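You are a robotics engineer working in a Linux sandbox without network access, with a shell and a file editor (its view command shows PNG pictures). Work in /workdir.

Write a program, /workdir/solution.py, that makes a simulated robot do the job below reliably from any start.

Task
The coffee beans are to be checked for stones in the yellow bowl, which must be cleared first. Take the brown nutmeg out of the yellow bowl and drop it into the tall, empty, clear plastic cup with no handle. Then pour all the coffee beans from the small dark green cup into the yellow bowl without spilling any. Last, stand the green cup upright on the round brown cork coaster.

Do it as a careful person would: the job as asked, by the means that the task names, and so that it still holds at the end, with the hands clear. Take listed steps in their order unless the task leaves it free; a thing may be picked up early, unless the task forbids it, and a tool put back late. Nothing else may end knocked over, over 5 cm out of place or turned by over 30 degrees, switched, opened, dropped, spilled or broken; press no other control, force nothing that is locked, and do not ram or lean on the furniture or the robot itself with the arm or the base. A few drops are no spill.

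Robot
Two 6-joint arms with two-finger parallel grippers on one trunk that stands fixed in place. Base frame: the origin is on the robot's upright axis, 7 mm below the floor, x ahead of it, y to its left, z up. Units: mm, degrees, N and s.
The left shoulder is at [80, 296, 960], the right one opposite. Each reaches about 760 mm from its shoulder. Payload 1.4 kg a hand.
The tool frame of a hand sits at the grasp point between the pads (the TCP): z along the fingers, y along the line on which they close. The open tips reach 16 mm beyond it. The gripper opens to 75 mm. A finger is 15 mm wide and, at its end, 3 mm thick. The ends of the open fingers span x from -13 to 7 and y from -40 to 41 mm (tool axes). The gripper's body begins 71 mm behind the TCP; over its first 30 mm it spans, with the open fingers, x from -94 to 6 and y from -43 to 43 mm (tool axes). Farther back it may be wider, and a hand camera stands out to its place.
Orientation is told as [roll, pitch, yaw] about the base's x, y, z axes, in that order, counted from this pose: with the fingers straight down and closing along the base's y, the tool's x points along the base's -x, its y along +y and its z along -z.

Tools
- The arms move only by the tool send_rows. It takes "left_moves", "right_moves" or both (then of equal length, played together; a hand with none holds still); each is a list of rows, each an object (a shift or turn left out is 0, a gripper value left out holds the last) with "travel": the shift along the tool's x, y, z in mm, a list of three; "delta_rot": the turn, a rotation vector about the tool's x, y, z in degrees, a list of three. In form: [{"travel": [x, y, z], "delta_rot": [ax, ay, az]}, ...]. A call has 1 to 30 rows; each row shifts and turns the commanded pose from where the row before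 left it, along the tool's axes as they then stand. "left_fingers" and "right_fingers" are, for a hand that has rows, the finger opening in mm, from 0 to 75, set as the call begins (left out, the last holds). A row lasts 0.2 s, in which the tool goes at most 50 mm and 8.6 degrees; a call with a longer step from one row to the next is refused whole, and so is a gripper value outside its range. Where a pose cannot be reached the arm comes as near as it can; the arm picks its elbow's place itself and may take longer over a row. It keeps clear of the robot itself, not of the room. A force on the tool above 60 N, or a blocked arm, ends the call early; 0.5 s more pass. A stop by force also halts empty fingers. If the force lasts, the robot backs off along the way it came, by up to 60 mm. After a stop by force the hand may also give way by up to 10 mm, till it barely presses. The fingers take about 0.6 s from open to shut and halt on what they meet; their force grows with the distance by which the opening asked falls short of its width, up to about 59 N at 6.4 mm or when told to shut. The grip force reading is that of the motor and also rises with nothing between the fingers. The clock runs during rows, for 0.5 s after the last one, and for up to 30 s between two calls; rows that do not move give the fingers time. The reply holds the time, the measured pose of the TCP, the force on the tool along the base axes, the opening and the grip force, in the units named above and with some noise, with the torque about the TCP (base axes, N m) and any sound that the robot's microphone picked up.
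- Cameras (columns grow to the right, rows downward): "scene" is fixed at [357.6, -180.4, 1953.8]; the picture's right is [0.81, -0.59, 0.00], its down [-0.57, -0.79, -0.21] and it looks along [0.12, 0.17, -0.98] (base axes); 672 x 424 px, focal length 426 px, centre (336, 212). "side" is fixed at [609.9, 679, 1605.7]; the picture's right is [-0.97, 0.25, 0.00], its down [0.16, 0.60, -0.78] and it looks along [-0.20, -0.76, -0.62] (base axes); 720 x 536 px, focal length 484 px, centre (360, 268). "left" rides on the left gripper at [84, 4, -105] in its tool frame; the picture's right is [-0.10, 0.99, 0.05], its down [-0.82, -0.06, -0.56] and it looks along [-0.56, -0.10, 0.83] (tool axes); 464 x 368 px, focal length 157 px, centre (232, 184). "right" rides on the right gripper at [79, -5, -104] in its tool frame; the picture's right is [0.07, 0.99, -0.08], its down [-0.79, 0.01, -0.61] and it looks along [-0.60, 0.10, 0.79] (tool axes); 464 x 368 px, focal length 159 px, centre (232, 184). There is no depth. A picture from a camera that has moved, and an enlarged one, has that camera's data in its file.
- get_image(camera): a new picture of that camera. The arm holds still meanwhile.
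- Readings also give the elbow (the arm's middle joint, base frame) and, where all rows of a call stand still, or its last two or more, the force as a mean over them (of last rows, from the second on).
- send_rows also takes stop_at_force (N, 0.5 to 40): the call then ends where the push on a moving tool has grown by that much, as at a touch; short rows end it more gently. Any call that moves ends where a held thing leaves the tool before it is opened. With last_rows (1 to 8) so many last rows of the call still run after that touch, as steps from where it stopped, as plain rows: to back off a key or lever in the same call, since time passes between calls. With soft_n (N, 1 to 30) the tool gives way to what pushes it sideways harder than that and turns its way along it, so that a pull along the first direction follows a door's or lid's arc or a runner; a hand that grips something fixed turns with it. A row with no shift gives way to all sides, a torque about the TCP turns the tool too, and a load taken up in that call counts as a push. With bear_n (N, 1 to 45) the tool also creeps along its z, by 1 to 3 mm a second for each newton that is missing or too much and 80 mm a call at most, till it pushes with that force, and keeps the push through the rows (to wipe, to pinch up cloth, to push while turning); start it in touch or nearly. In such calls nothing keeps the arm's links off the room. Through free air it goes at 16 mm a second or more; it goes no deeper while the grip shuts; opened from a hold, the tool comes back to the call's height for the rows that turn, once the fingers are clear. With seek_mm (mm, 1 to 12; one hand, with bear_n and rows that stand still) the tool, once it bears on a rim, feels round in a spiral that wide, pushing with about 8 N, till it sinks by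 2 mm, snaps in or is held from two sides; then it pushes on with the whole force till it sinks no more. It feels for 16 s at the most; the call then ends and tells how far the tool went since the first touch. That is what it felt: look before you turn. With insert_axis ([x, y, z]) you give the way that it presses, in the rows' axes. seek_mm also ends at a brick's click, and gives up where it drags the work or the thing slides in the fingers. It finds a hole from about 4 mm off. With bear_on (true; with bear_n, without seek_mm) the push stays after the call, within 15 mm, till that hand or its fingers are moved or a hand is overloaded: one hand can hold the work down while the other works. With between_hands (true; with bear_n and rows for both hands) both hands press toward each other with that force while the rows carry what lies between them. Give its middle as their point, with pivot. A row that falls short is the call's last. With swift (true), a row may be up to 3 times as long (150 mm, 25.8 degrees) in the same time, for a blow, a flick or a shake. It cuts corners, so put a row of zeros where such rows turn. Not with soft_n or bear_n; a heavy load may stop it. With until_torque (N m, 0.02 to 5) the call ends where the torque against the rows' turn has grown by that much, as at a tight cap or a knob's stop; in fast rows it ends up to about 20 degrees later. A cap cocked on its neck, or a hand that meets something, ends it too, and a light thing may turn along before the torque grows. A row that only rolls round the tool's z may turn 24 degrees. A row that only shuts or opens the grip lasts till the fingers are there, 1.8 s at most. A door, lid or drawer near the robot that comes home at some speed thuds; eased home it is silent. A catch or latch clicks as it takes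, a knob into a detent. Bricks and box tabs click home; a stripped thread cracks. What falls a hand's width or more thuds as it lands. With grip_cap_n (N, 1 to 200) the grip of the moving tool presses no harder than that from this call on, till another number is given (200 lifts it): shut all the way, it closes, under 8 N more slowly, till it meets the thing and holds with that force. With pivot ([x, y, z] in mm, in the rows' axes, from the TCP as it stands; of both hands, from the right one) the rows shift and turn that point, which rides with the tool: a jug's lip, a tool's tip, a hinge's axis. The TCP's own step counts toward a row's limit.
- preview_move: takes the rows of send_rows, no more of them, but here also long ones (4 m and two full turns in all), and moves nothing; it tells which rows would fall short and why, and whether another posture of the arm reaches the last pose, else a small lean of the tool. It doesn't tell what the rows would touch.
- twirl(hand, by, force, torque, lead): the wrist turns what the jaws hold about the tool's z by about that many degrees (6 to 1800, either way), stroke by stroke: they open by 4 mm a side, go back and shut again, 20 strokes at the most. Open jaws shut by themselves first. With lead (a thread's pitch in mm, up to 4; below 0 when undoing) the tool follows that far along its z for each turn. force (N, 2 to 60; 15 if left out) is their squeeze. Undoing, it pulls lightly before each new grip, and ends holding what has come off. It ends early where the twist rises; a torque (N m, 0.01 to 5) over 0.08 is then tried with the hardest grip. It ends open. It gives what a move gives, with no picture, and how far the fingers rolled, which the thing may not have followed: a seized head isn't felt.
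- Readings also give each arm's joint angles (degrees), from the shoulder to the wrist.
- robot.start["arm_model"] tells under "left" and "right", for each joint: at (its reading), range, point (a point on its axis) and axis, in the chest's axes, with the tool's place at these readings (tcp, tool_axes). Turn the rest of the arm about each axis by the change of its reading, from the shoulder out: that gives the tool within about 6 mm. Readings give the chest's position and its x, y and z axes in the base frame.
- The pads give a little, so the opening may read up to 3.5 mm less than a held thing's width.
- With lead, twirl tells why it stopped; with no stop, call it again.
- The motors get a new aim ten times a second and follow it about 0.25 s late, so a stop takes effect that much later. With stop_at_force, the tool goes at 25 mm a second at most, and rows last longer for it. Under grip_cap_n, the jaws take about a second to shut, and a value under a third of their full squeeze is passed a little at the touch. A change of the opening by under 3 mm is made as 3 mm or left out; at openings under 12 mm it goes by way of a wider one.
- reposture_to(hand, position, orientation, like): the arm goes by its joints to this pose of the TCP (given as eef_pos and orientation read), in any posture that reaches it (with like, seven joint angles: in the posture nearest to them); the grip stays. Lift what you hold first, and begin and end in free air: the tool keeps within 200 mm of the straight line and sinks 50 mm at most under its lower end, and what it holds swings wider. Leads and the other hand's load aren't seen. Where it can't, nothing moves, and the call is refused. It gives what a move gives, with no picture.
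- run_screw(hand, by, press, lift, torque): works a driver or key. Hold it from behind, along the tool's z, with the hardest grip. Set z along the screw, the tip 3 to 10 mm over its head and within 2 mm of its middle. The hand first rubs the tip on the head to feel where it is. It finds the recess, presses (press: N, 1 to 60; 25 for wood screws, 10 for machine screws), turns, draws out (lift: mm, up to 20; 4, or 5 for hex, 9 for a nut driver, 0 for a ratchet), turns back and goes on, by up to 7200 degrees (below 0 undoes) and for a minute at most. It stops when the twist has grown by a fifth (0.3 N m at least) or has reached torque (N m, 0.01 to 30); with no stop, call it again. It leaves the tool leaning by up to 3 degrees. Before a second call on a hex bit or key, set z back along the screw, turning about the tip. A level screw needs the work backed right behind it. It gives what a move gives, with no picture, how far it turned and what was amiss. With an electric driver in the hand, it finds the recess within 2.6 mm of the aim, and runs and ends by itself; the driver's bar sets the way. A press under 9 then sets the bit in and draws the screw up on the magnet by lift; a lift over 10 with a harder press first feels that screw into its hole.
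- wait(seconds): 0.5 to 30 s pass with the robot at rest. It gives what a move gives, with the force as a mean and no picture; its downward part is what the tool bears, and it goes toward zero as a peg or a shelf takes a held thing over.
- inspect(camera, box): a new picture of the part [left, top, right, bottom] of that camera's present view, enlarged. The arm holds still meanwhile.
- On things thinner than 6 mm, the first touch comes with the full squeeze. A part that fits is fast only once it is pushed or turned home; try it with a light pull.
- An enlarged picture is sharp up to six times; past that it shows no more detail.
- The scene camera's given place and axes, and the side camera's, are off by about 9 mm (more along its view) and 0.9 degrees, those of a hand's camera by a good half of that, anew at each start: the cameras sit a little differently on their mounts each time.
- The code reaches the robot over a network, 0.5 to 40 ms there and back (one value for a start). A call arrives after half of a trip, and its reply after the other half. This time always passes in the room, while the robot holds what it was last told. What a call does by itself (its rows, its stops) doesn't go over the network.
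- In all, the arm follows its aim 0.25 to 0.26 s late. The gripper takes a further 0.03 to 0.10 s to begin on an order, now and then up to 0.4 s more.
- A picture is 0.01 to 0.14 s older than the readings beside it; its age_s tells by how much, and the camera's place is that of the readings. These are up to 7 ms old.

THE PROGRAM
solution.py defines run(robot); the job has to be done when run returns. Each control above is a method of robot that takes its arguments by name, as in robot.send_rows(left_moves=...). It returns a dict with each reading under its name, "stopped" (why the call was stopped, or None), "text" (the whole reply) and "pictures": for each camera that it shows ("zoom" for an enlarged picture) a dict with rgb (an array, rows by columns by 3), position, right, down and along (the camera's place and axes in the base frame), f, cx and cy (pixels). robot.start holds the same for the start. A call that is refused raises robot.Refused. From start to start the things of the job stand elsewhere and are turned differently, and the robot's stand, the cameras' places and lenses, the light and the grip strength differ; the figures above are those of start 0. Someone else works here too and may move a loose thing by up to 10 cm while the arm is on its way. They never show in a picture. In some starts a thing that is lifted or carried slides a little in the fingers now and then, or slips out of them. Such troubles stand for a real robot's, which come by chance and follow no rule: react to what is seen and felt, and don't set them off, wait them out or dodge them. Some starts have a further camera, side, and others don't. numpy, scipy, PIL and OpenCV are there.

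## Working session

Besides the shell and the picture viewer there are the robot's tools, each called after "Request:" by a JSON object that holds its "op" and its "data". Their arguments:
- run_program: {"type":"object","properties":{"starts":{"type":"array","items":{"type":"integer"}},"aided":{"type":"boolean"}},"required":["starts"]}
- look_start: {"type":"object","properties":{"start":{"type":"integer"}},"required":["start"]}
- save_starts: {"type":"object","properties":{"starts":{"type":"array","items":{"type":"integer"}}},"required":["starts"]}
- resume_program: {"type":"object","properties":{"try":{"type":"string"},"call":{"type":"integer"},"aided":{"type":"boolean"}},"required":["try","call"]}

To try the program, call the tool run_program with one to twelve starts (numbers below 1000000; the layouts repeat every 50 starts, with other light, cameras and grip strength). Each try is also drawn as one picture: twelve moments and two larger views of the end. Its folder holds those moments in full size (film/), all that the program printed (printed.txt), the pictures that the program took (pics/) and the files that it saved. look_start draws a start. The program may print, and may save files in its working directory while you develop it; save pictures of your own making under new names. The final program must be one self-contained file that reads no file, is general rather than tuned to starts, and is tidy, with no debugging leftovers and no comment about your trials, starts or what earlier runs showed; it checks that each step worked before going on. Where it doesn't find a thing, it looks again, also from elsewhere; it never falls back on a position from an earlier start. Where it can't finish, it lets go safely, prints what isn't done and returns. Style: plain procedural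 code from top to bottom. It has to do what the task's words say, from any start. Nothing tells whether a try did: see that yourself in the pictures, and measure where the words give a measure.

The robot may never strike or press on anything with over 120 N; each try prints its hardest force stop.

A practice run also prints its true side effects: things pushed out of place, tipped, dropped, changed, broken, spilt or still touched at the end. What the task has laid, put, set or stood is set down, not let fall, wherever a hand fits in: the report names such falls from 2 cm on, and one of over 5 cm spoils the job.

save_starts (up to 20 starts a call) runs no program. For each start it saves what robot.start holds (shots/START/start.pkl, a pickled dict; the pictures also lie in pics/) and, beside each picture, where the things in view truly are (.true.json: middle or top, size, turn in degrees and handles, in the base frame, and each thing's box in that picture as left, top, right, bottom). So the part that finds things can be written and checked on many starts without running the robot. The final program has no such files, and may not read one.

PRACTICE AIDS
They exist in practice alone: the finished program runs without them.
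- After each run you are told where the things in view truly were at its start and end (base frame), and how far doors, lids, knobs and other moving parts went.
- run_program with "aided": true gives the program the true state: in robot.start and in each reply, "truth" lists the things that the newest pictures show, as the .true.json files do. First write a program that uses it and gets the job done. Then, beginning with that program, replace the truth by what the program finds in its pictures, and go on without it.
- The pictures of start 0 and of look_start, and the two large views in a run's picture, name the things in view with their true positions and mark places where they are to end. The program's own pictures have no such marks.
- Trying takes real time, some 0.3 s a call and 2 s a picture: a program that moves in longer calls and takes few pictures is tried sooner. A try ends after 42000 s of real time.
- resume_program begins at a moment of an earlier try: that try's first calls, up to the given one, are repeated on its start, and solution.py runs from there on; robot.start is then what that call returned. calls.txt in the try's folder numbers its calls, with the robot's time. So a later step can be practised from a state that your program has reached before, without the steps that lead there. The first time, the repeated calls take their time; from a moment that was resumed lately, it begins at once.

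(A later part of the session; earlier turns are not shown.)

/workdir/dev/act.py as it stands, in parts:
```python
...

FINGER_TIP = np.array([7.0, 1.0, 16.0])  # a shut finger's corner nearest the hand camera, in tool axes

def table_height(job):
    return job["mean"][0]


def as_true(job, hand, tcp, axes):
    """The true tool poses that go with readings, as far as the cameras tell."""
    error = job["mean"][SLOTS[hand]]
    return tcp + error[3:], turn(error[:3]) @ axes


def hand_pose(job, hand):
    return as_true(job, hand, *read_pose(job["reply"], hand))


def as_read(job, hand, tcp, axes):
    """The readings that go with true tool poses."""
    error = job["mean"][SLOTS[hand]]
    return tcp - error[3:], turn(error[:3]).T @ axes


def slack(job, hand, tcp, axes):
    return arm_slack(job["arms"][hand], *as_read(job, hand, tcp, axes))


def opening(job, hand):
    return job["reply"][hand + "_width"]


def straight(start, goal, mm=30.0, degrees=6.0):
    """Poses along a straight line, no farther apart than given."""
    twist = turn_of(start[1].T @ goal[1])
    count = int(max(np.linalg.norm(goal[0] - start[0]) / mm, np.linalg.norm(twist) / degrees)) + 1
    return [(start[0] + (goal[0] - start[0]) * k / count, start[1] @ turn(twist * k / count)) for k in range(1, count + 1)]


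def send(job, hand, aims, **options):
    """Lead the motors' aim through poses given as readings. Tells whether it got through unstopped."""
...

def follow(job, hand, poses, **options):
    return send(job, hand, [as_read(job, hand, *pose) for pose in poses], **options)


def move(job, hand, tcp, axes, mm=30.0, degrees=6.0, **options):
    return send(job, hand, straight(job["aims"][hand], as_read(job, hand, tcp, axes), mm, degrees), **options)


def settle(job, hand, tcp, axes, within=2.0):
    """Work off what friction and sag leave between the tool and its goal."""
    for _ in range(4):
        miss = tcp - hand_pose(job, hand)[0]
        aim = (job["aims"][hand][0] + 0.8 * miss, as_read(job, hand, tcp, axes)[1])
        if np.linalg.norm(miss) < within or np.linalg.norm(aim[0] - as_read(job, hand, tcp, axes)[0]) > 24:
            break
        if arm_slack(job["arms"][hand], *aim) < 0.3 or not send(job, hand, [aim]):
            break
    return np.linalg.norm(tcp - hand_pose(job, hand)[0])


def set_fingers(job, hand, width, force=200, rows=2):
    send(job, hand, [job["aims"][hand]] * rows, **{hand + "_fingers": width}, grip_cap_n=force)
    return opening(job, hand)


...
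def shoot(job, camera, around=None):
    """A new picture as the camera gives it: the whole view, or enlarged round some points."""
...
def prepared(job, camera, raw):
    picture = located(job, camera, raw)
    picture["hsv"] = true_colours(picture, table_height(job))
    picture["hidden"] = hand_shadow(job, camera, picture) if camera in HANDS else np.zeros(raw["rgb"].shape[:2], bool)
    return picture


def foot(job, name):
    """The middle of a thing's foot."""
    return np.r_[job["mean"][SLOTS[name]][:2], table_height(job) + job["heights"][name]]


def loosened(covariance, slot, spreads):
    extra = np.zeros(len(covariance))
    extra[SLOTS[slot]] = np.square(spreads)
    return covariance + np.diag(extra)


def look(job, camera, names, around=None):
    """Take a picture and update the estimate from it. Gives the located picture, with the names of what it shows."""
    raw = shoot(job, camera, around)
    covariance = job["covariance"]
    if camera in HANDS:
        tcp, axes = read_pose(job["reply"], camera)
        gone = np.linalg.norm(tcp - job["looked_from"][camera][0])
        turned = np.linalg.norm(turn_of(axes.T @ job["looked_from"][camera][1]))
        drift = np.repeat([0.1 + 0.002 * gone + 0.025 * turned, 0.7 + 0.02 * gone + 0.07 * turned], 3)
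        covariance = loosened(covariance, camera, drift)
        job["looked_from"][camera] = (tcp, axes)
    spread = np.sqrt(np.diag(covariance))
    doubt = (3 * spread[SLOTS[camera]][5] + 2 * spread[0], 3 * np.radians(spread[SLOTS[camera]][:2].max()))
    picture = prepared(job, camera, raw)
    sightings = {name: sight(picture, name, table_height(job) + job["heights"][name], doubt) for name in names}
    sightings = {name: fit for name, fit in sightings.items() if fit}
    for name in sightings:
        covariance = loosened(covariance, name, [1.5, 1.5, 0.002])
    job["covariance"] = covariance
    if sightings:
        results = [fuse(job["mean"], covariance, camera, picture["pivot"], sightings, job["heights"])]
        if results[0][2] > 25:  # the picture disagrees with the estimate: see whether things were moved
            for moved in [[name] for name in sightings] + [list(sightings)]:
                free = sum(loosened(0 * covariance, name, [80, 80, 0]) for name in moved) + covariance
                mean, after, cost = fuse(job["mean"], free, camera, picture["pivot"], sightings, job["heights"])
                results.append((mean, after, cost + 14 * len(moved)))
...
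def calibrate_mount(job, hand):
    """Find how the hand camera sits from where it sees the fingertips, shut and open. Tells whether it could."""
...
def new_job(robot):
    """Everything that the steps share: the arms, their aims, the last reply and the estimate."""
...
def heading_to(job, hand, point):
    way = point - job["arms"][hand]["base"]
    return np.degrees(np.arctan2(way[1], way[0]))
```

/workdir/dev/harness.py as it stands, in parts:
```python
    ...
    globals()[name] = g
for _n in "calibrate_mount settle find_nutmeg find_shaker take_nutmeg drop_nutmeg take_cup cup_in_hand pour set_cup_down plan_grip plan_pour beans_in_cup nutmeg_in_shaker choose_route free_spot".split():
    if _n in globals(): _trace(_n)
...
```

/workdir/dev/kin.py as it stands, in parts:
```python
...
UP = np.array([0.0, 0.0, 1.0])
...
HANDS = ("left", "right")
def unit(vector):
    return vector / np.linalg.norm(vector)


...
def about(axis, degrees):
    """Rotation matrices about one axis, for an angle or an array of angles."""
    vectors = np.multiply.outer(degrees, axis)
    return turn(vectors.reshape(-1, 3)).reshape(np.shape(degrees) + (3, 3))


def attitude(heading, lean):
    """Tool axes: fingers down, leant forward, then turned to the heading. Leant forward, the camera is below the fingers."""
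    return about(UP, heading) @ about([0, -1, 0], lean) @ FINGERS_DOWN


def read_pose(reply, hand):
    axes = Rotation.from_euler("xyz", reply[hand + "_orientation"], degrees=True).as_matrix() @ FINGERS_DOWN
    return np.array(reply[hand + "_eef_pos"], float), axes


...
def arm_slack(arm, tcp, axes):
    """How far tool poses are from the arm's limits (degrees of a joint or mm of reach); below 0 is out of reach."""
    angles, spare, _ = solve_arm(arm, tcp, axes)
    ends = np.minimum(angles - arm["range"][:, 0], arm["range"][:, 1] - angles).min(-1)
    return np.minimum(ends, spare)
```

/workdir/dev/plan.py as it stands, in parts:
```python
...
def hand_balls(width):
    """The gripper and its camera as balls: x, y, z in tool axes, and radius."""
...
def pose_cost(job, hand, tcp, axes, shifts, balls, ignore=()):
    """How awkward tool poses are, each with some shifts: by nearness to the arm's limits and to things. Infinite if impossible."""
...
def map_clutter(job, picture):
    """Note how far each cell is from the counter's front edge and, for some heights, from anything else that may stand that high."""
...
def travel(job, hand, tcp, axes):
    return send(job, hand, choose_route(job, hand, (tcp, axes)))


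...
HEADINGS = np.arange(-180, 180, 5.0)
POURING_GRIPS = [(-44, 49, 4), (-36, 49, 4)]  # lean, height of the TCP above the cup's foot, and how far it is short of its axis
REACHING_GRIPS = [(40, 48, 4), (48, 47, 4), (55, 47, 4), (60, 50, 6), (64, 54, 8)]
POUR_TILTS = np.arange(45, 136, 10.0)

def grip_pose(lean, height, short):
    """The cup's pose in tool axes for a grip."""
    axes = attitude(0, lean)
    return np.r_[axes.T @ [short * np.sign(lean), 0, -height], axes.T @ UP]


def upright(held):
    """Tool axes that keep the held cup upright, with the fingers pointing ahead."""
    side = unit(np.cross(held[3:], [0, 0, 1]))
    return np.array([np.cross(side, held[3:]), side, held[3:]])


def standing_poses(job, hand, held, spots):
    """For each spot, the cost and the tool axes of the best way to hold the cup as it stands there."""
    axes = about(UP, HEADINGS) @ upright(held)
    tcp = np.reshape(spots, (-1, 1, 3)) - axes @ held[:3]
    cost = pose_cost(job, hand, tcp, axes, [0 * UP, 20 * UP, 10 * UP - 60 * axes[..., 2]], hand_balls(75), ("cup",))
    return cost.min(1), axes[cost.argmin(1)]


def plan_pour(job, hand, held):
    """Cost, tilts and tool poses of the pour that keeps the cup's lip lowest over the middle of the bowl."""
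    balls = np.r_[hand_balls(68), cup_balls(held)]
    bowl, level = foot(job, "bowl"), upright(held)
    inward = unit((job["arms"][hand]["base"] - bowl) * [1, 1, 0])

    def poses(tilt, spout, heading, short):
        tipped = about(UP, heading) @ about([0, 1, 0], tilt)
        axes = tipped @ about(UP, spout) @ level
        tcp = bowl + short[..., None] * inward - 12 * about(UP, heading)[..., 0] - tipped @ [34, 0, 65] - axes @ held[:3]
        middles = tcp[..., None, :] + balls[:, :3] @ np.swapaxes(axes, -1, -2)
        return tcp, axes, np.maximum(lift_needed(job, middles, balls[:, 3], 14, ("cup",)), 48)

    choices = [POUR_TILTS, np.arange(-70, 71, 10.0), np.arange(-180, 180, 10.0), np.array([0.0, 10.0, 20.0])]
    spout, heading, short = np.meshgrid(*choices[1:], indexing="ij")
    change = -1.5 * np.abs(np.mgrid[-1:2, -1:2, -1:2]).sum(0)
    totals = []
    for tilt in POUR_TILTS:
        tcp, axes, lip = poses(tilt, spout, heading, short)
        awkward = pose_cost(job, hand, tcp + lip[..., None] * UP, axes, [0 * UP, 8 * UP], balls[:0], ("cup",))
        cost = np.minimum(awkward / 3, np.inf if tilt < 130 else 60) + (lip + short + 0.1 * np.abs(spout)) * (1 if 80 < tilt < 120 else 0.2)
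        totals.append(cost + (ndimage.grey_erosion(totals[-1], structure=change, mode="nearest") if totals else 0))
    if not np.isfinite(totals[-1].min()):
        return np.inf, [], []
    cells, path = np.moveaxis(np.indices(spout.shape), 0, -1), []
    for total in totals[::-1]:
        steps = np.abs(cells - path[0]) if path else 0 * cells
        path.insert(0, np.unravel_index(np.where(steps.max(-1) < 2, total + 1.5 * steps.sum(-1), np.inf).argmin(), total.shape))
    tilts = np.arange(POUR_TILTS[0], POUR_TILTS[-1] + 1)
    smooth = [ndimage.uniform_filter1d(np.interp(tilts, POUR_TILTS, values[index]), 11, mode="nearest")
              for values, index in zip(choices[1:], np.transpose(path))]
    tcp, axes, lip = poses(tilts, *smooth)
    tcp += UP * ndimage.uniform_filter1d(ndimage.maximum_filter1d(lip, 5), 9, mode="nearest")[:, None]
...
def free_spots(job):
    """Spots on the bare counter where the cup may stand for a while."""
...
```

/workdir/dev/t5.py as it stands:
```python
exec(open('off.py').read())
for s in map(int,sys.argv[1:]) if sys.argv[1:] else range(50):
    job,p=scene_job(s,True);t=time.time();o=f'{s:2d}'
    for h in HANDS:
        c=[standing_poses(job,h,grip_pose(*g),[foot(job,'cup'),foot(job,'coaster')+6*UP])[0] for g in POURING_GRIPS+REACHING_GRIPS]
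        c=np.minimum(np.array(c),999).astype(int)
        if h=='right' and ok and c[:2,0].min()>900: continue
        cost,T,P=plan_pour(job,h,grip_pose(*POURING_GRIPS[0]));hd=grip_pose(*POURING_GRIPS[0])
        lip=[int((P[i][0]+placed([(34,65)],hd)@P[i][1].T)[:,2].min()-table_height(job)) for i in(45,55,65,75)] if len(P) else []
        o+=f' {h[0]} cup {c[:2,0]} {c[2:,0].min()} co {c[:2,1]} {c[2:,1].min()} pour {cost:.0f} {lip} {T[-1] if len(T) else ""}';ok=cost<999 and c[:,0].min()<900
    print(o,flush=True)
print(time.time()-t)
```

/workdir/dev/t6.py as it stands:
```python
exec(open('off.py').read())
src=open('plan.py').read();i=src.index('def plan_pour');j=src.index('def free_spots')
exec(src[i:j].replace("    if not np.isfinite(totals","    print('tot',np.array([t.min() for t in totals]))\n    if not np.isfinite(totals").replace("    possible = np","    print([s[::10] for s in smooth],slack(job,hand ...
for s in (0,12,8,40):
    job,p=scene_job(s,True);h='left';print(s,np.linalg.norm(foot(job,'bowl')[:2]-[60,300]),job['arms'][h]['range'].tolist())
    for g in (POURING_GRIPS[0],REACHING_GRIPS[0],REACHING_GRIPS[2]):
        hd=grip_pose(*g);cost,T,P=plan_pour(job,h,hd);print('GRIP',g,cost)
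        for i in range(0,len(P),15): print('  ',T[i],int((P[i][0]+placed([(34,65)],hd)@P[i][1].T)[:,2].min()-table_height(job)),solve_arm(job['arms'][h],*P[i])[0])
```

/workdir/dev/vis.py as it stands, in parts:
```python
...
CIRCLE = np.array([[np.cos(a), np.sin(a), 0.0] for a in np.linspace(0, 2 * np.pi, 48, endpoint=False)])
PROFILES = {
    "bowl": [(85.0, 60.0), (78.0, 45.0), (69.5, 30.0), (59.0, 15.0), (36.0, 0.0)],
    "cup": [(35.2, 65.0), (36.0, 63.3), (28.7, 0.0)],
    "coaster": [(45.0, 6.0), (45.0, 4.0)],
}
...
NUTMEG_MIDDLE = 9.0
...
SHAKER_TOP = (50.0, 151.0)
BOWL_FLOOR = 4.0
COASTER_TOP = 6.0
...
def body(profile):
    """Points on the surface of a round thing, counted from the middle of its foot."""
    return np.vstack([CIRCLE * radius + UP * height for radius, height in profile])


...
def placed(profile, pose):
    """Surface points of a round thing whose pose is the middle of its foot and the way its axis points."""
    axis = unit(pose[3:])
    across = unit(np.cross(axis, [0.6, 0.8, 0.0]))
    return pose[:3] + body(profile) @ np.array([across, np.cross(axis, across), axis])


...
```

```bash
cd /workdir/dev; cat > ed.py <<'E'
def sub(f,a,b):
    s=open(f).read(); assert s.count(a)==1,(f,s.count(a),a); open(f,'w').write(s.replace(a,b))
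def cut(f,a,b,new):
    s=open(f).read(); i=s.index(a); j=s.index(b,i) if b else len(s); open(f,'w').write(s[:i]+new+s[j:])
E
python3 - <<'E'
from ed import *
sub('plan.py','np.arange(-70, 71, 10.0), np.arange(-180, 180, 10.0), np.array([0.0, 10.0, 20.0])]','np.arange(-120, 121, 10.0), heading_to(job, hand, bowl) + np.arange(40, 321, 10.0), np.arange(0, 41, 10.0)]')
sub('plan.py','''        cost = np.minimum(awkward / 3, np.inf if tilt < 130 else 60) + (lip + short + 0.1 * np.abs(spout)) * (1 if 80 < tilt < 120 else 0.2)
''','''        risk = lip + short ** 2 / 15 + (tilt > 80) * 3 * np.maximum(np.abs(spout) - 60, 0)
        cost = np.minimum(awkward / 2, np.inf if tilt < 130 else 60) + risk * (1 if 80 < tilt < 120 else 0.2)
''')
E
python3 t6.py | cut -c1-330 | grep -A9 -B2 "GRIP (-44"; python3 t5.py 4 8 11 12 26 30 35 36 40 45 47 48 49
```

```text
tot [ 24.2  46.9  67.6  86.4 161.3 221.6 272.7 322.5 335.3 356.1]
[array([80. , 78.6, 70. , 60. , 50. , 40. , 31.4, 30. , 30. , 30. ]), array([181.8, 174.5, 173.2, 171.8, 164.5, 163.2, 163.2, 163.2, 163.2, 163.2]), array([10. , 10. , 10. , 10. , 10. ,  8.6,  1.4,  0. ,  1.4,  8.6])] [18.6 23.  28.6 30.5 31.4 33.9 34.6 33.7 36.5 46.3 58.7 69.  76.7 74.3 64.7 55.9 48.1 40.3 31.8]
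GRIP (-44, 49, 4) 71.22326634296633
   45.0 98 [24.  51.1 52.  28.1 64.5 99.4]
   60.0 89 [24.  51.4 53.4 21.2 61.1 83.2]
   75.0 77 [25.9 48.5 56.  19.9 67.1 63.7]
   90.0 58 [28.1 45.5 62.7 13.3 70.  42.5]
   105.0 49 [32.3 39.1 78.7 -4.9 83.  30.1]
   120.0 52 [ 33.7  35.5  95.9 -32.1  86.4  25.4]
   135.0 79 [ 34.5  33.7 107.8 -56.2  87.3  21. ]
tot [ 21.3  41.8  60.3  78.4 180.8 286.7 402.9 578.6 701.1 765.4]
[array([90. , 88.6, 80. , 70. , 62.7, 68.6, 70. , 70. , 68.6, 61.4]), array([183.2, 183.2, 183.2, 181.8, 173.2, 163.2, 153.2, 143.2, 134.5, 133.2]), array([0. , 0. , 0. , 0. , 0. , 0. , 0. , 0. , 1.4, 8.6])] [33.8 48.2 48.3 42.6 35.9 29.2 21.8 13.5  6.9  4.6  4.7  3.8  2.7  2.8  4.5  8.3 11.   6.9  2.3]
--
tot [ 79.2 119.9 148.6 171.7 259.2 325.5 389.9 449.4 463.1 483.7]
[array([80. , 80. , 78.6, 70. , 61.4, 58.6, 50. , 41.4, 40. , 40. ]), array([198.5, 198.5, 198.5, 198.5, 198.5, 197.1, 189.8, 188.5, 188.5, 188.5]), array([38.6, 30. , 20. , 11.4,  8.6,  1.4,  0. ,  0. ,  1.4,  8.6])] [ 1.6  4.5  7.5 10.6 14.9 19.7 14.2 11.5 12.4 16.6 20.2 21.6 22.7 25.1 29.4 36.  44.5 51.8 43.2]
GRIP (-44, 49, 4) 96.73459816810853
   45.0 105 [ 33.6  61.2  32.6  32.8  85.  116.4]
   60.0 92 [ 35.7  56.7  47.6  13.5  93.3 107.4]
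   75.0 81 [37.5 60.5 40.7 13.7 99.2 90.6]
   90.0 66 [ 40.3  60.7  42.9   7.8 107.6  74.2]
   105.0 59 [ 41.5  60.   47.9  -3.  107.5  54.3]
   120.0 59 [ 45.   58.4  56.8 -18.7 116.7  36.9]
   135.0 80 [ 46.7  56.1  70.  -44.8 118.1  23.2]
tot [ 39.   65.6  87.2 105.4 265.7 381.6 540.5 738.2 785.9 849.6]
[array([-108.6, -100. ,  -90. ,  -80. ,  -71.4,  -70. ,  -70. ,  -70. ,  -70. ,  -70. ]), array([108.5, 108.5, 108.5, 108.5, 109.8, 118.5, 128.5, 137.1, 138.5, 138.5]), array([38.6, 30. , 20. , 10. ,  1.4,  0. ,  0. ,  1.4, 10. , 18.6])] [ 5.9 11.5 13.5 15.  16.1 16.4 15.7 15.  13.7  9.2  6.1  3.9  2.7  2.7  3.8  5.   5.8  6.7  
--
tot [ 50.5  89.5 117.  139.6 221.7 285.3 343.6 395.9 408.9 429.1]
[array([88.6, 81.4, 78.6, 70. , 60. , 50. , 40. , 31.4, 30. , 30. ]), array([190.4, 197.7, 200.4, 207.7, 209. , 207.7, 200.4, 199. , 199. , 199. ]), array([38.6, 30. , 20. , 10. ,  1.4,  0. ,  0. ,  0. ,  1.4,  8.6])] [ 6.7 10.  13.5 16.4 19.6 23.4 25.5 20.1 15.3 13.1 13.2 15.3 18.8 21.8 26.2 33.7 43.  51.4 47.4]
GRIP (-44, 49, 4) 85.82057160945348
   45.0 97 [ 20.3  62.5  36.   25.1  69.9 111.3]
   60.0 89 [ 22.8  56.8  47.8  13.3  82.3 101.6]
   75.0 81 [26.5 55.5 49.9  9.4 97.6 89.8]
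   90.0 68 [ 30.   60.2  39.7  15.1 109.   71.8]
   105.0 50 [ 32.5  59.6  44.8   6.5 113.3  49.7]
   120.0 52 [ 36.4  57.5  55.4 -11.7 124.3  32.4]
   135.0 79 [ 38.5  54.1  70.5 -40.6 127.   17.2]
tot [ 30.   53.5  72.9  90.9 240.1 352.9 507.3 709.5 757.5 820.2]
[array([108.6, 100. ,  90. ,  80. ,  71.4,  70. ,  70. ,  70. ,  68.6,  61.4]), array([179. , 179. , 179. , 179. , 177.7, 169. , 159. , 149. , 140.4, 139. ]), array([28.6, 20. , 10. ,  1.4,  0. ,  0. ,  0. ,  0. ,  1.4,  8.6])] [ 8.9 14.  15.8 17.3 18.1 18.9 21.  19.6 13.7  9.2  6.1  3.9  2.7  2.7  4.2  7.6 10.   7.7  4.3]
--
tot [ 71.1 105.4 130.2 151.8 235.4 301.2 365.  423.  436.1 456.3]
[array([-80. , -80. , -78.6, -70. , -60. , -50. , -40. , -31.4, -30. , -30. ]), array([76.5, 76.5, 76.5, 76.5, 77.9, 86.5, 95.2, 96.5, 96.5, 96.5]), array([28.6, 20. , 11.4, 10. , 10. ,  8.6,  1.4,  0. ,  1.4,  8.6])] [ 1.5  4.4  7.4 10.6 14.9 18.7 17.  15.8 14.3 13.2 11.9 10.6 11.8 16.3 23.5 32.5 42.5 53.2 46.2]
GRIP (-44, 49, 4) 91.25891989972703
   45.0 102 [  51.3   66.1   27.    33.5   94.8 -116.5]
   60.0 93 [  49.2   60.6   43.1   14.    86.7 -107.4]
   75.0 82 [ 47.5  60.7  43.3  10.9  80.8 -90.6]
   90.0 66 [ 45.6  62.3  39.7  12.1  76.7 -69.2]
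   105.0 51 [ 44.3  64.9  38.3   6.4  78.4 -45.2]
   120.0 52 [ 40.7  60.   54.6 -14.6  68.1 -29.8]
   135.0 79 [ 39.   55.7  70.9 -41.8  66.  -18.6]
tot [ 35.5  61.7  83.1 101.3 259.2 374.3 533.1 730.9 779.3 843.1]
[array([108.6, 100. ,  90. ,  80. ,  71.4,  70. ,  70. ,  70. ,  70. ,  70. ]), array([166.5, 166.5, 166.5, 166.5, 165.2, 156.5, 146.5, 137.9, 136.5, 136.5]), array([38.6, 30. , 20. , 10. ,  1.4,  0. ,  0. ,  1.4, 10. , 18.6])] [10.2 15.6 17.4 18.8 19.8 19.9 19.2 18.6 13.7  9.2  6.1  3.9  2.7  2.7  3.7  5.   5.8  6.6  7.4]
 4 l cup [999 999] 54 co [999 999] 3 pour inf []  r cup [ 41 999] 2 co [999 999] 2 pour 69 [57, 49, 48, 52] 135.0
 8 l cup [999 999] 2 co [45 34] 1 pour 86 [68, 55, 48, 52] 135.0
11 l cup [999 999] 2 co [6 7] 1 pour 86 [68, 55, 48, 52] 135.0
12 l cup [12 13] 1 co [6 7] 1 pour 97 [66, 60, 57, 59] 135.0 r cup [8 9] 1 co [999 999] 5 pour 70 [57, 49, 48, 52] 135.0
26 l cup [999 999] 3 co [10 15] 1 pour 80 [65, 55, 48, 52] 135.0
30 l cup [999 999] 1 co [ 7 10] 1 pour 80 [68, 55, 48, 52] 135.0
35 l cup [999 999] 4 co [999 999] 2 pour 86 [68, 55, 48, 52] 135.0
36 l cup [999 999] 999 co [11 15] 1 pour 88 [68, 55, 48, 52] 135.0 r cup [999 999] 57 co [999 999] 6 pour 69 [57, 49, 48, 52] 135.0
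40 l cup [999 999] 2 co [999 999] 12 pour 91 [66, 56, 48, 52] 135.0
45 l cup [999 999] 11 co [999 999] 1 pour 75 [68, 55, 48, 52] 135.0
47 l cup [14 15] 1 co [999 999] 6 pour 86 [68, 55, 48, 52] 135.0 r cup [10 16] 1 co [999 999] 999 pour 69 [57, 49, 48, 52] 135.0
48 l cup [6 7] 1 co [999 999] 2 pour 75 [68, 55, 48, 52] 135.0 r cup [ 43 999] 1 co [999 999] 999 pour 69 [57, 49, 48, 52] 135.0
49 l cup [999 999] 50 co [999 999] 5 pour 85 [68, 55, 48, 52] 135.0
0.45243287086486816
```

```bash
cd /workdir/dev; python3 - <<'E'
from ed import *
cut('plan.py','def standing_poses','def plan_pour','''def within_reach(job, hand, tcp, axes):
    """The pose, drawn in toward the shoulder as far as the arm needs to reach it."""
    places = tcp + np.arange(0, 101, 5)[:, None] * unit((job["arms"][hand]["base"] - tcp) * [1, 1, 0])
    return places[np.minimum(slack(job, hand, places, np.array([axes] * len(places))), 6).argmax()], axes


def turn_cost(job, hand, axes):
    """A small price on turning the hand far from how it stands."""
    cosine = ((axes * hand_pose(job, hand)[1]).sum((-1, -2)) - 1) / 2
    return np.sqrt(np.degrees(np.arccos(np.clip(cosine, -1, 1))))


def cheapest(job, hand, cost, tcp, axes, shifts):
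    """A plan from the best of many poses: its cost, its goal, and the shifted pose from which the hand sets out for it."""
    cost = cost + turn_cost(job, hand, axes)
    best = np.unravel_index(cost.argmin(), cost.shape)
    start = within_reach(job, hand, (tcp + shifts)[best], axes[best])
    return {"cost": cost[best], "goal": (tcp[best], axes[best]), "start": start}


def plan_nutmeg_grip(job, hand):
    middle = foot(job, "nutmeg") + UP * (NUTMEG_MIDDLE + 2)
    swerve, lean = np.meshgrid(np.arange(-60, 61, 5.0), np.arange(10, 53, 2.0))
    axes = attitude(heading_to(job, hand, middle) + swerve, lean)
    tcp, balls = middle - NUTMEG_DEPTH * axes[..., 2], hand_balls(NUTMEG_OPENING)
    cost = pose_cost(job, hand, tcp, axes, [0 * UP, 25 * UP], balls[balls[:, 2] < 0]) + 0.2 * np.abs(swerve) + 0.2 * np.abs(lean - 25)
    return cheapest(job, hand, cost, tcp, axes, 110 * UP)


def plan_drop(job, hand):
    mouth = foot(job, "shaker") + UP * (SHAKER_TOP[1] - 5)
    swerve, lean = np.meshgrid(np.arange(-60, 61, 5.0), np.arange(20, 61, 2.0))
    axes = attitude(heading_to(job, hand, mouth) + swerve, lean)
    tcp, balls = mouth - NUTMEG_DEPTH * axes[..., 2], hand_balls(NUTMEG_OPENING)
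    cost = pose_cost(job, hand, tcp, axes, [0 * UP, 50 * UP], balls, ("shaker",)) + 0.1 * np.abs(swerve) + 0.2 * lean
    return cheapest(job, hand, cost, tcp, axes, 50 * UP)


def standing_poses(job, hand, held, spots):
    """Costs and tool poses of holding the cup, from each side, as it stands on spots."""
    axes = about(UP, HEADINGS) @ upright(held)
    tcp = spots[..., None, :] - axes @ held[:3]
    return pose_cost(job, hand, tcp, axes, [0 * UP, 20 * UP, -50 * axes[..., 2]], hand_balls(75), ("cup",)), tcp, axes


def plan_standing(job, hand, held, spot):
    """The plan for taking the cup from a spot or setting it down there."""
    cost, tcp, axes = standing_poses(job, hand, held, spot)
    if job["holder"]:
        inward = unit((job["arms"][hand]["base"] - spot) * [1, 1, 0])
        return cheapest(job, hand, cost, tcp, axes, 40 * UP + 90 * inward)
    return cheapest(job, hand, cost, tcp, axes, 35 * UP - 55 * axes[..., 2])


''')
sub('plan.py','"""Cost, tilts and tool poses of the pour','"""The tilts and tool poses of the pour')
sub('plan.py','''    if not np.isfinite(totals[-1].min()):
        return np.inf, [], []''','''    if not np.isfinite(totals[-1].min()):
        return {"cost": np.inf}''')
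sub('plan.py','''        return np.inf, [], []
    return totals[-1].min() / 5, tilts[:possible], list(zip(tcp, axes))[:possible]''','''        return {"cost": np.inf}
    return {"cost": totals[-1].min() / 5, "start": (tcp[0], axes[0]), "tilts": tilts[:possible], "poses": list(zip(tcp, axes))[:possible]}''')
sub('plan.py','mode="nearest") if totals else 0))','mode="nearest") if totals else 3 * turn_cost(job, hand, axes)))')
sub('plan.py','POUR_TILTS = np','NUTMEG_OPENING = 50\nNUTMEG_DEPTH = 8.0  # how far beyond the TCP the held nutmeg\'s middle lies\nPOUR_TILTS = np')
sub('act.py','''    sightings = {name: fit for name, fit in sightings.items() if fit}
''','''    sightings = {name: fit for name, fit in sightings.items()
                 if fit and (name not in job["known"] or np.linalg.norm((fit["pose"][:3] - foot(job, name))[:2]) < 180)}
''')
sub('act.py','def look(job','''def forget(job, name, height=0.0):
    """Take it that a thing may be anywhere."""
    job["known"].discard(name)
    job["heights"][name] = height
    job["covariance"] = loosened(job["covariance"], name, [300, 300, 0])


def look(job''')
s=open('harness.py').read()
s=s.replace('"calibrate_mount settle find_nutmeg find_shaker take_nutmeg drop_nutmeg take_cup cup_in_hand pour set_cup_down plan_grip plan_pour beans_in_cup nutmeg_in_shaker choose_route free_spot"','"calibrate_mount settle find take_nutmeg drop_nutmeg take_cup measure_held_cup pour set_cup_down approach beans_in_cup travel choose_grip choose_stopover survey clear_bowl pour_beans stand_cup nutmeg_in_shaker"')
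open('harness.py','w').write(s)
E
cat > steps.py <<'E'


# ---------------------------------------------------------------- finding things

def apart(job, name, other):
    return np.linalg.norm((foot(job, name) - foot(job, other))[:2])


def surroundings(job, name, radius):
    return foot(job, name) + body([(radius, 0.0), (radius, 60.0)])


def go_home(job, hand, heading=0, lean=27):
    return travel(job, hand, *as_true(job, hand, job["arms"][hand]["base"] + [210, 0, 140], attitude(heading, lean)))


def landmarks(job, name):
    """A thing and the other round things that stand on the counter."""
    return [name] + [other for other in PROFILES if other != name and other in job["known"]]


def find(job, name):
    """Look for a thing: closely where it was, then all over the counter, with one camera after another."""
    parts = [np.array([580, y, table_height(job)]) + CIRCLE * 240 for y in (0, -300, 300)]
    for camera in ("scene", "side", "right", "left"):
        views = [surroundings(job, name, 170)] * (name in job["known"]) + [None] * (name != "nutmeg") + parts
        for around in [None] if camera in HANDS else views * (camera in job["robot"].start["pictures"]):
            if name in look(job, camera, landmarks(job, name), around)["shows"]:
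                return True
    return False


def search(job, name):
    """Find a thing, if need be with the empty hands turned to look from elsewhere and out of the fixed cameras' way."""
    for heading in (None, 0, 35, -35):
        for hand in HANDS:
            if heading is not None and hand != job["holder"]:
                go_home(job, hand, heading)
        if find(job, name):
            return True
    return False


def survey(job):
    """Raise the hands over the counter, find the things, and learn how the hand cameras sit."""
    for hand in HANDS:
        tcp, axes = job["aims"][hand]
        base = job["arms"][hand]["base"]
        risen = (np.r_[tcp[:2], max(tcp[2], base[2] + 65)], axes)
        leant = (np.r_[tcp[:2], base[2] + 140], attitude(heading_to(job, hand, tcp), 27))
        send(job, hand, straight((tcp, axes), risen) + straight(risen, leant) + straight(leant, (base + [210, 0, 140], attitude(0, 27))))
    look(job, "scene", list(PROFILES))
    for name in ("bowl", "cup", "coaster", "shaker"):
        if name not in job["known"] and not search(job, name):
            return False
    for hand in HANDS:
        for heading, lean in ((10, 35), (-10, 22), (20, 22), (-20, 35), (0, 45)):
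            if calibrate_mount(job, hand):
                break
            go_home(job, hand, heading, lean)
        look(job, hand, list(PROFILES))
    map_clutter(job, look(job, "scene", landmarks(job, "shaker")))
    return True


def approach(job, hand, name, planner):
    """Go to a plan's start, look at the thing from there and plan anew, till the plan stands. Gives the plan or None."""
    plan = planner()
    for _ in range(4):
        if plan["cost"] == np.inf:
            break
        travel(job, hand, *plan["start"])
        seen = list(look(job, "scene", landmarks(job, name), surroundings(job, name, 170))["shows"])
        seen += look(job, hand, landmarks(job, name))["shows"]
        if name not in seen and not find(job, name):
            break
        plan = planner()
        if plan["cost"] < np.inf and len(straight(hand_pose(job, hand), plan["start"], 40, 16)) == 1:
            return plan
    return None


# ---------------------------------------------------------------- the nutmeg

def holds_nutmeg(job, hand):
    return 9 < opening(job, hand) < 34


def find_nutmeg(job):
    """Tells where the nutmeg is: in the "bowl", in the "shaker", on the "counter", or None."""
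    forget(job, "nutmeg", BOWL_FLOOR)
    for name in ("bowl", "shaker"):
        if "nutmeg" in look(job, "scene", [name, "nutmeg"], surroundings(job, name, 130))["shows"]:
            break
    else:
        if not search(job, "nutmeg"):
            return None
    for name, radius in (("bowl", 70), ("shaker", 42)):
        if apart(job, "nutmeg", name) < radius:
            return name
    job["heights"]["nutmeg"] = 0.0
    return "counter"


def take_nutmeg(job, hand):
    set_fingers(job, hand, NUTMEG_OPENING)
    plan = approach(job, hand, "nutmeg", lambda: plan_nutmeg_grip(job, hand))
    if plan is None:
        return False
    tcp, axes = plan["goal"]
    if creep(job, hand, tcp + 25 * UP, axes, 25) and creep(job, hand, tcp, axes):
        set_fingers(job, hand, 0, GRIP_FORCE, rows=5)
    move(job, hand, tcp + 25 * UP, axes, 10)
    move(job, hand, *plan["start"], 20)
    return holds_nutmeg(job, hand)


def drop_nutmeg(job, hand):
    plan = find(job, "shaker") and approach(job, hand, "shaker", lambda: plan_drop(job, hand))
    if not plan or not holds_nutmeg(job, hand):
        return False
    dropped = creep(job, hand, *plan["start"], within=8) and creep(job, hand, *plan["goal"], within=8)
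    if dropped:
        set_fingers(job, hand, opening(job, hand) + 18, rows=4)
    move(job, hand, *plan["start"], 15)
    return dropped


def clear_bowl(job):
    """Take the nutmeg out of the bowl and drop it into the tall clear cup."""
    for _ in range(5):
        place = find_nutmeg(job)
        if place in ("shaker", None):
            return place == "shaker"
        hand = min(HANDS, key=lambda hand: plan_nutmeg_grip(job, hand)["cost"] + plan_drop(job, hand)["cost"])
        if take_nutmeg(job, hand):
            drop_nutmeg(job, hand)
        go_home(job, hand)
    return find_nutmeg(job) == "shaker"


# ---------------------------------------------------------------- the green cup

def measure_held_cup(job):
    """See how the cup sits in the fingers. Tells whether it is still held."""
    hand, held = job["holder"], job["held"]
    tcp, axes = hand_pose(job, hand)
    expected = np.r_[tcp + axes @ held[:3], axes @ held[3:]]
    picture = prepared(job, hand, shoot(job, hand, placed([(55, -15), (55, 80)], expected)))
    return 50 < opening(job, hand) < 73.5


def take_cup(job, hand, held):
    set_fingers(job, hand, 75)
    plan = approach(job, hand, "cup", lambda: plan_standing(job, hand, held, foot(job, "cup")))
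    if plan is None:
        return False
    axes = plan["goal"][1]
    for back in (45, 0):
        creep(job, hand, foot(job, "cup") - axes @ held[:3] - back * axes[:, 2], axes)
        look(job, hand, ["cup"], surroundings(job, "cup", 62))
        creep(job, hand, foot(job, "cup") - axes @ held[:3] - back * axes[:, 2], axes)
    set_fingers(job, hand, 0, GRIP_FORCE, rows=5)
    tcp, axes = hand_pose(job, hand)
    job["holder"], job["held"] = hand, np.r_[axes.T @ (foot(job, "cup") - tcp), axes.T @ UP] * [1, 0, 1, 1, 0, 1]
    forget(job, "cup")
    creep(job, hand, *within_reach(job, hand, tcp + 25 * UP, axes), within=10)
    return measure_held_cup(job)


def let_cup_go(job):
    hand = job["holder"]
    set_fingers(job, hand, 75, rows=3)
    job["holder"] = job["held"] = None
    tcp, axes = hand_pose(job, hand)
    move(job, hand, tcp - 50 * axes[:, 2] + 6 * UP, axes, 8)
    move(job, hand, *within_reach(job, hand, tcp - 60 * axes[:, 2] + 40 * UP, axes), 15)
    look(job, hand, landmarks(job, "cup"))


def set_cup_down(job, spot=None):
    """Stand the held cup on a spot of the counter, or else on the coaster, and let go."""
    hand = job["holder"]

    def planner():
        return plan_standing(job, hand, job["held"], foot(job, "coaster") + COASTER_TOP * UP if spot is None else spot)

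    plan = approach(job, hand, "coaster" if spot is None else "bowl", planner)
    if plan is None or not measure_held_cup(job):
        return False
    tcp, axes = plan["goal"]
    creep(job, hand, tcp + 20 * UP, axes, 20, within=3)
    creep(job, hand, tcp - 2 * UP, axes, 4, within=6)
    job["heights"]["cup"] = COASTER_TOP if spot is None else 0.0
    let_cup_go(job)
    return True


def choose_grip(job, options):
    """The cheapest of some (cost, hand, grip) with which the cup can be taken where it stands; None if there is none."""
    priced = [(cost + plan_standing(job, hand, held, foot(job, "cup"))["cost"], hand, held) for cost, hand, held in options]
    return min((option for option in priced if option[0] < np.inf), key=lambda option: option[0], default=None)


def choose_stopover(job, hand, held, options):
    """Cost and place of the best spot to stand the cup on, so that it can be taken anew with one of some (cost, hand, grip)."""
    spots = free_spots(job)
    origin = hand_pose(job, hand)[0] if job["holder"] else foot(job, "cup")
    cost = standing_poses(job, hand, held, spots)[0].min(1) + 0.04 * np.linalg.norm(spots - origin, axis=1)
    cost += np.min([price + standing_poses(job, taker, grip, spots)[0].min(1) for price, taker, grip in options], 0)
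    return cost.min(), spots[cost.argmin()]


def get_cup(job, options):
    """Take the cup with one of some (cost, hand, grip); where none will do, first bring it nearer."""
    choice = choose_grip(job, options)
    if choice is None or choice[0] > min(option[0] for option in options) + 60:
        carrier = choose_grip(job, [(0, hand, grip_pose(*grip)) for hand in HANDS for grip in POURING_GRIPS + REACHING_GRIPS])
        cost, spot = choose_stopover(job, *carrier[1:], options) if carrier else (np.inf, None)
        if cost < np.inf and (choice is None or carrier[0] + cost + 20 < choice[0]):
            if take_cup(job, *carrier[1:]):
                set_cup_down(job, spot)
            return False
    return choice is not None and take_cup(job, *choice[1:])


def pour(job):
    hand = job["holder"]
    plan = approach(job, hand, "bowl", lambda: plan_pour(job, hand, job["held"]))
    if plan is None or not measure_held_cup(job):
        return False
    poses = plan["poses"]
    creep(job, hand, *poses[0], within=4)
    track(job, hand, poses[0:31:3])
    for first in range(30, len(poses) - 1, 15):
        track(job, hand, poses[first:first + 16])
        shoot(job, "side", surroundings(job, "bowl", 150)) if "side" in job["robot"].start["pictures"] else 0
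        measure_held_cup(job)
    track(job, hand, poses[::-5])
    return True


def clear_hands(job):
    for hand in HANDS:
        if np.linalg.norm(job["aims"][hand][0] - job["arms"][hand]["base"] - [210, 0, 140]) > 30:
            go_home(job, hand)


def pour_beans(job):
    for _ in range(6):
        if not job["holder"]:
            clear_hands(job)
            if not (search(job, "bowl") and search(job, "cup")):
                return False
            grips = [(hand, grip_pose(*grip)) for hand in HANDS for grip in POURING_GRIPS[:1]]
            get_cup(job, [(plan_pour(job, hand, held)["cost"] + 15 * (hand == "right"), hand, held) for hand, held in grips])
        if job["holder"] and pour(job):
            return True
    return False


def stand_cup(job):
    for _ in range(6):
        if not job["holder"]:
            clear_hands(job)
            if not search(job, "cup"):
                return False
            if apart(job, "cup", "coaster") < 14:
                return True
        if not search(job, "coaster"):
            return False
        spot = foot(job, "coaster") + COASTER_TOP * UP
        grips = [(hand, grip_pose(*grip)) for hand in HANDS for grip in POURING_GRIPS + REACHING_GRIPS]
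        options = [(plan_standing(job, hand, held, spot)["cost"], hand, held) for hand, held in grips]
        if job["holder"] or get_cup(job, options):
            if plan_standing(job, job["holder"], job["held"], spot)["cost"] < min(option[0] for option in options) + 60:
                set_cup_down(job)
            else:
                set_cup_down(job, choose_stopover(job, job["holder"], job["held"], options)[1])
    return False


def run(robot):
    job = new_job(robot)
    for step in (survey, clear_bowl, pour_beans, stand_cup):
        if not step(job):
            print("Not done:", step.__name__)
            return
E
python3 - <<'E'
from ed import *
cut('act.py','def follow(','def move(','')
cut('act.py','def settle(','def set_fingers','''def track(job, hand, poses, gain=0.7):
    """Lead the tool through poses, aiming beyond them by a share of what it now trails its aim."""
    lag = gain * np.clip(job["aims"][hand][0] - read_pose(job["reply"], hand)[0], -22, 22)
    tcp, axes = as_read(job, hand, *map(np.array, zip(*poses)))
    for share in (1.0, 0.5, 0.0):
        if arm_slack(job["arms"][hand], tcp + share * lag, axes).min() > 0.2:
            break
    return send(job, hand, zip(tcp + share * lag, axes))


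def creep(job, hand, tcp, axes, mm=10.0, within=2.0):
    """Go straight to a pose and work off what friction and sag leave. Tells whether the tool got there."""
    for gain in (0.7, 0.9, 0.9, 1.0):
        if not track(job, hand, straight(hand_pose(job, hand), (tcp, axes), mm), gain):
            return False
        if np.linalg.norm(tcp - hand_pose(job, hand)[0]) < within:
            break
    return np.linalg.norm(tcp - hand_pose(job, hand)[0]) < within + 8


''')
sub('act.py','FINGER_TIP =','GRIP_FORCE = 30\nFINGER_TIP =')
E
cat > b.sh <<'E'
cd /workdir/dev; cat kin.py vis.py act.py plan.py steps.py $1 > ../solution.py; python3 -m py_compile ../solution.py
E
sh b.sh harness.py
```

```text
(no output)
```

Request:
{"op": "run_program", "data": {"starts": [13], "aided": true}}

```text
start 13: the program ran to its end; ended at 133 s after 105 calls; force stops 0; side effects: none; picture: runs/007_start13/film.png
truly, at the start (base frame, mm): nutmeg middle [576.0, 3.0, 884.0], turned -92.0 degrees; shaker cup middle [514.0, -233.0, 947.0], turned -49.0 degrees; coffee bean cup middle [551.0, 158.0, 905.0], turned 87.0 degrees; yellow bowl middle [576.0, 3.0, 903.0], turned -92.0 degrees; coaster middle [595.0, 279.0, 875.0], turned 118.0 degrees; tall glass middle [451.0, 227.0, 639.0], turned -58.0 degrees; glass middle [460.0, -273.0, 620.0], turned 109.0 degrees; ramekin middle [433.0, -394.0, 595.0], turned -83.0 degrees; glass middle [431.0, -172.0, 620.0], turned 93.0 degrees; plate middle [538.0, 378.0, 659.0], turned -51.0 degrees; plate middle [538.0, 378.0, 654.0], turned 38.0 degrees; plate middle [537.0, 378.0, 648.0], turned -126.0 degrees; plate middle [538.0, 379.0, 642.0], turned -27.0 degrees; plate middle [537.0, 378.0, 636.0],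 turned 126.0 degrees; plate middle [538.0, 379.0, 630.0], turned -102.0 degrees; plate middle [538.0, 378.0, 625.0], turned 7.0 degrees
truly, at the end (base frame, mm): nutmeg middle [576.0, 3.0, 884.0], turned -92.0 degrees; shaker cup middle [514.0, -233.0, 947.0], turned -49.0 degrees; coffee bean cup middle [551.0, 158.0, 905.0], turned 87.0 degrees; yellow bowl middle [576.0, 3.0, 903.0], turned -92.0 degrees; coaster middle [595.0, 279.0, 875.0], turned 118.0 degrees; microwave door middle [271.0, -640.0, 1098.0], turned to 0.0 degrees (shut 0.0, open 100.0)
truly, parts that move: milk frother switch slides from 0 (shut) to 16 (open) mm: 0 at the start, 0 to 0 on the way, 0 at the end; microwave door turns from 0 (shut) to 100 (open) degrees: 0 at the start, 0 to 0 on the way, 0 at the end
Not done: g
```

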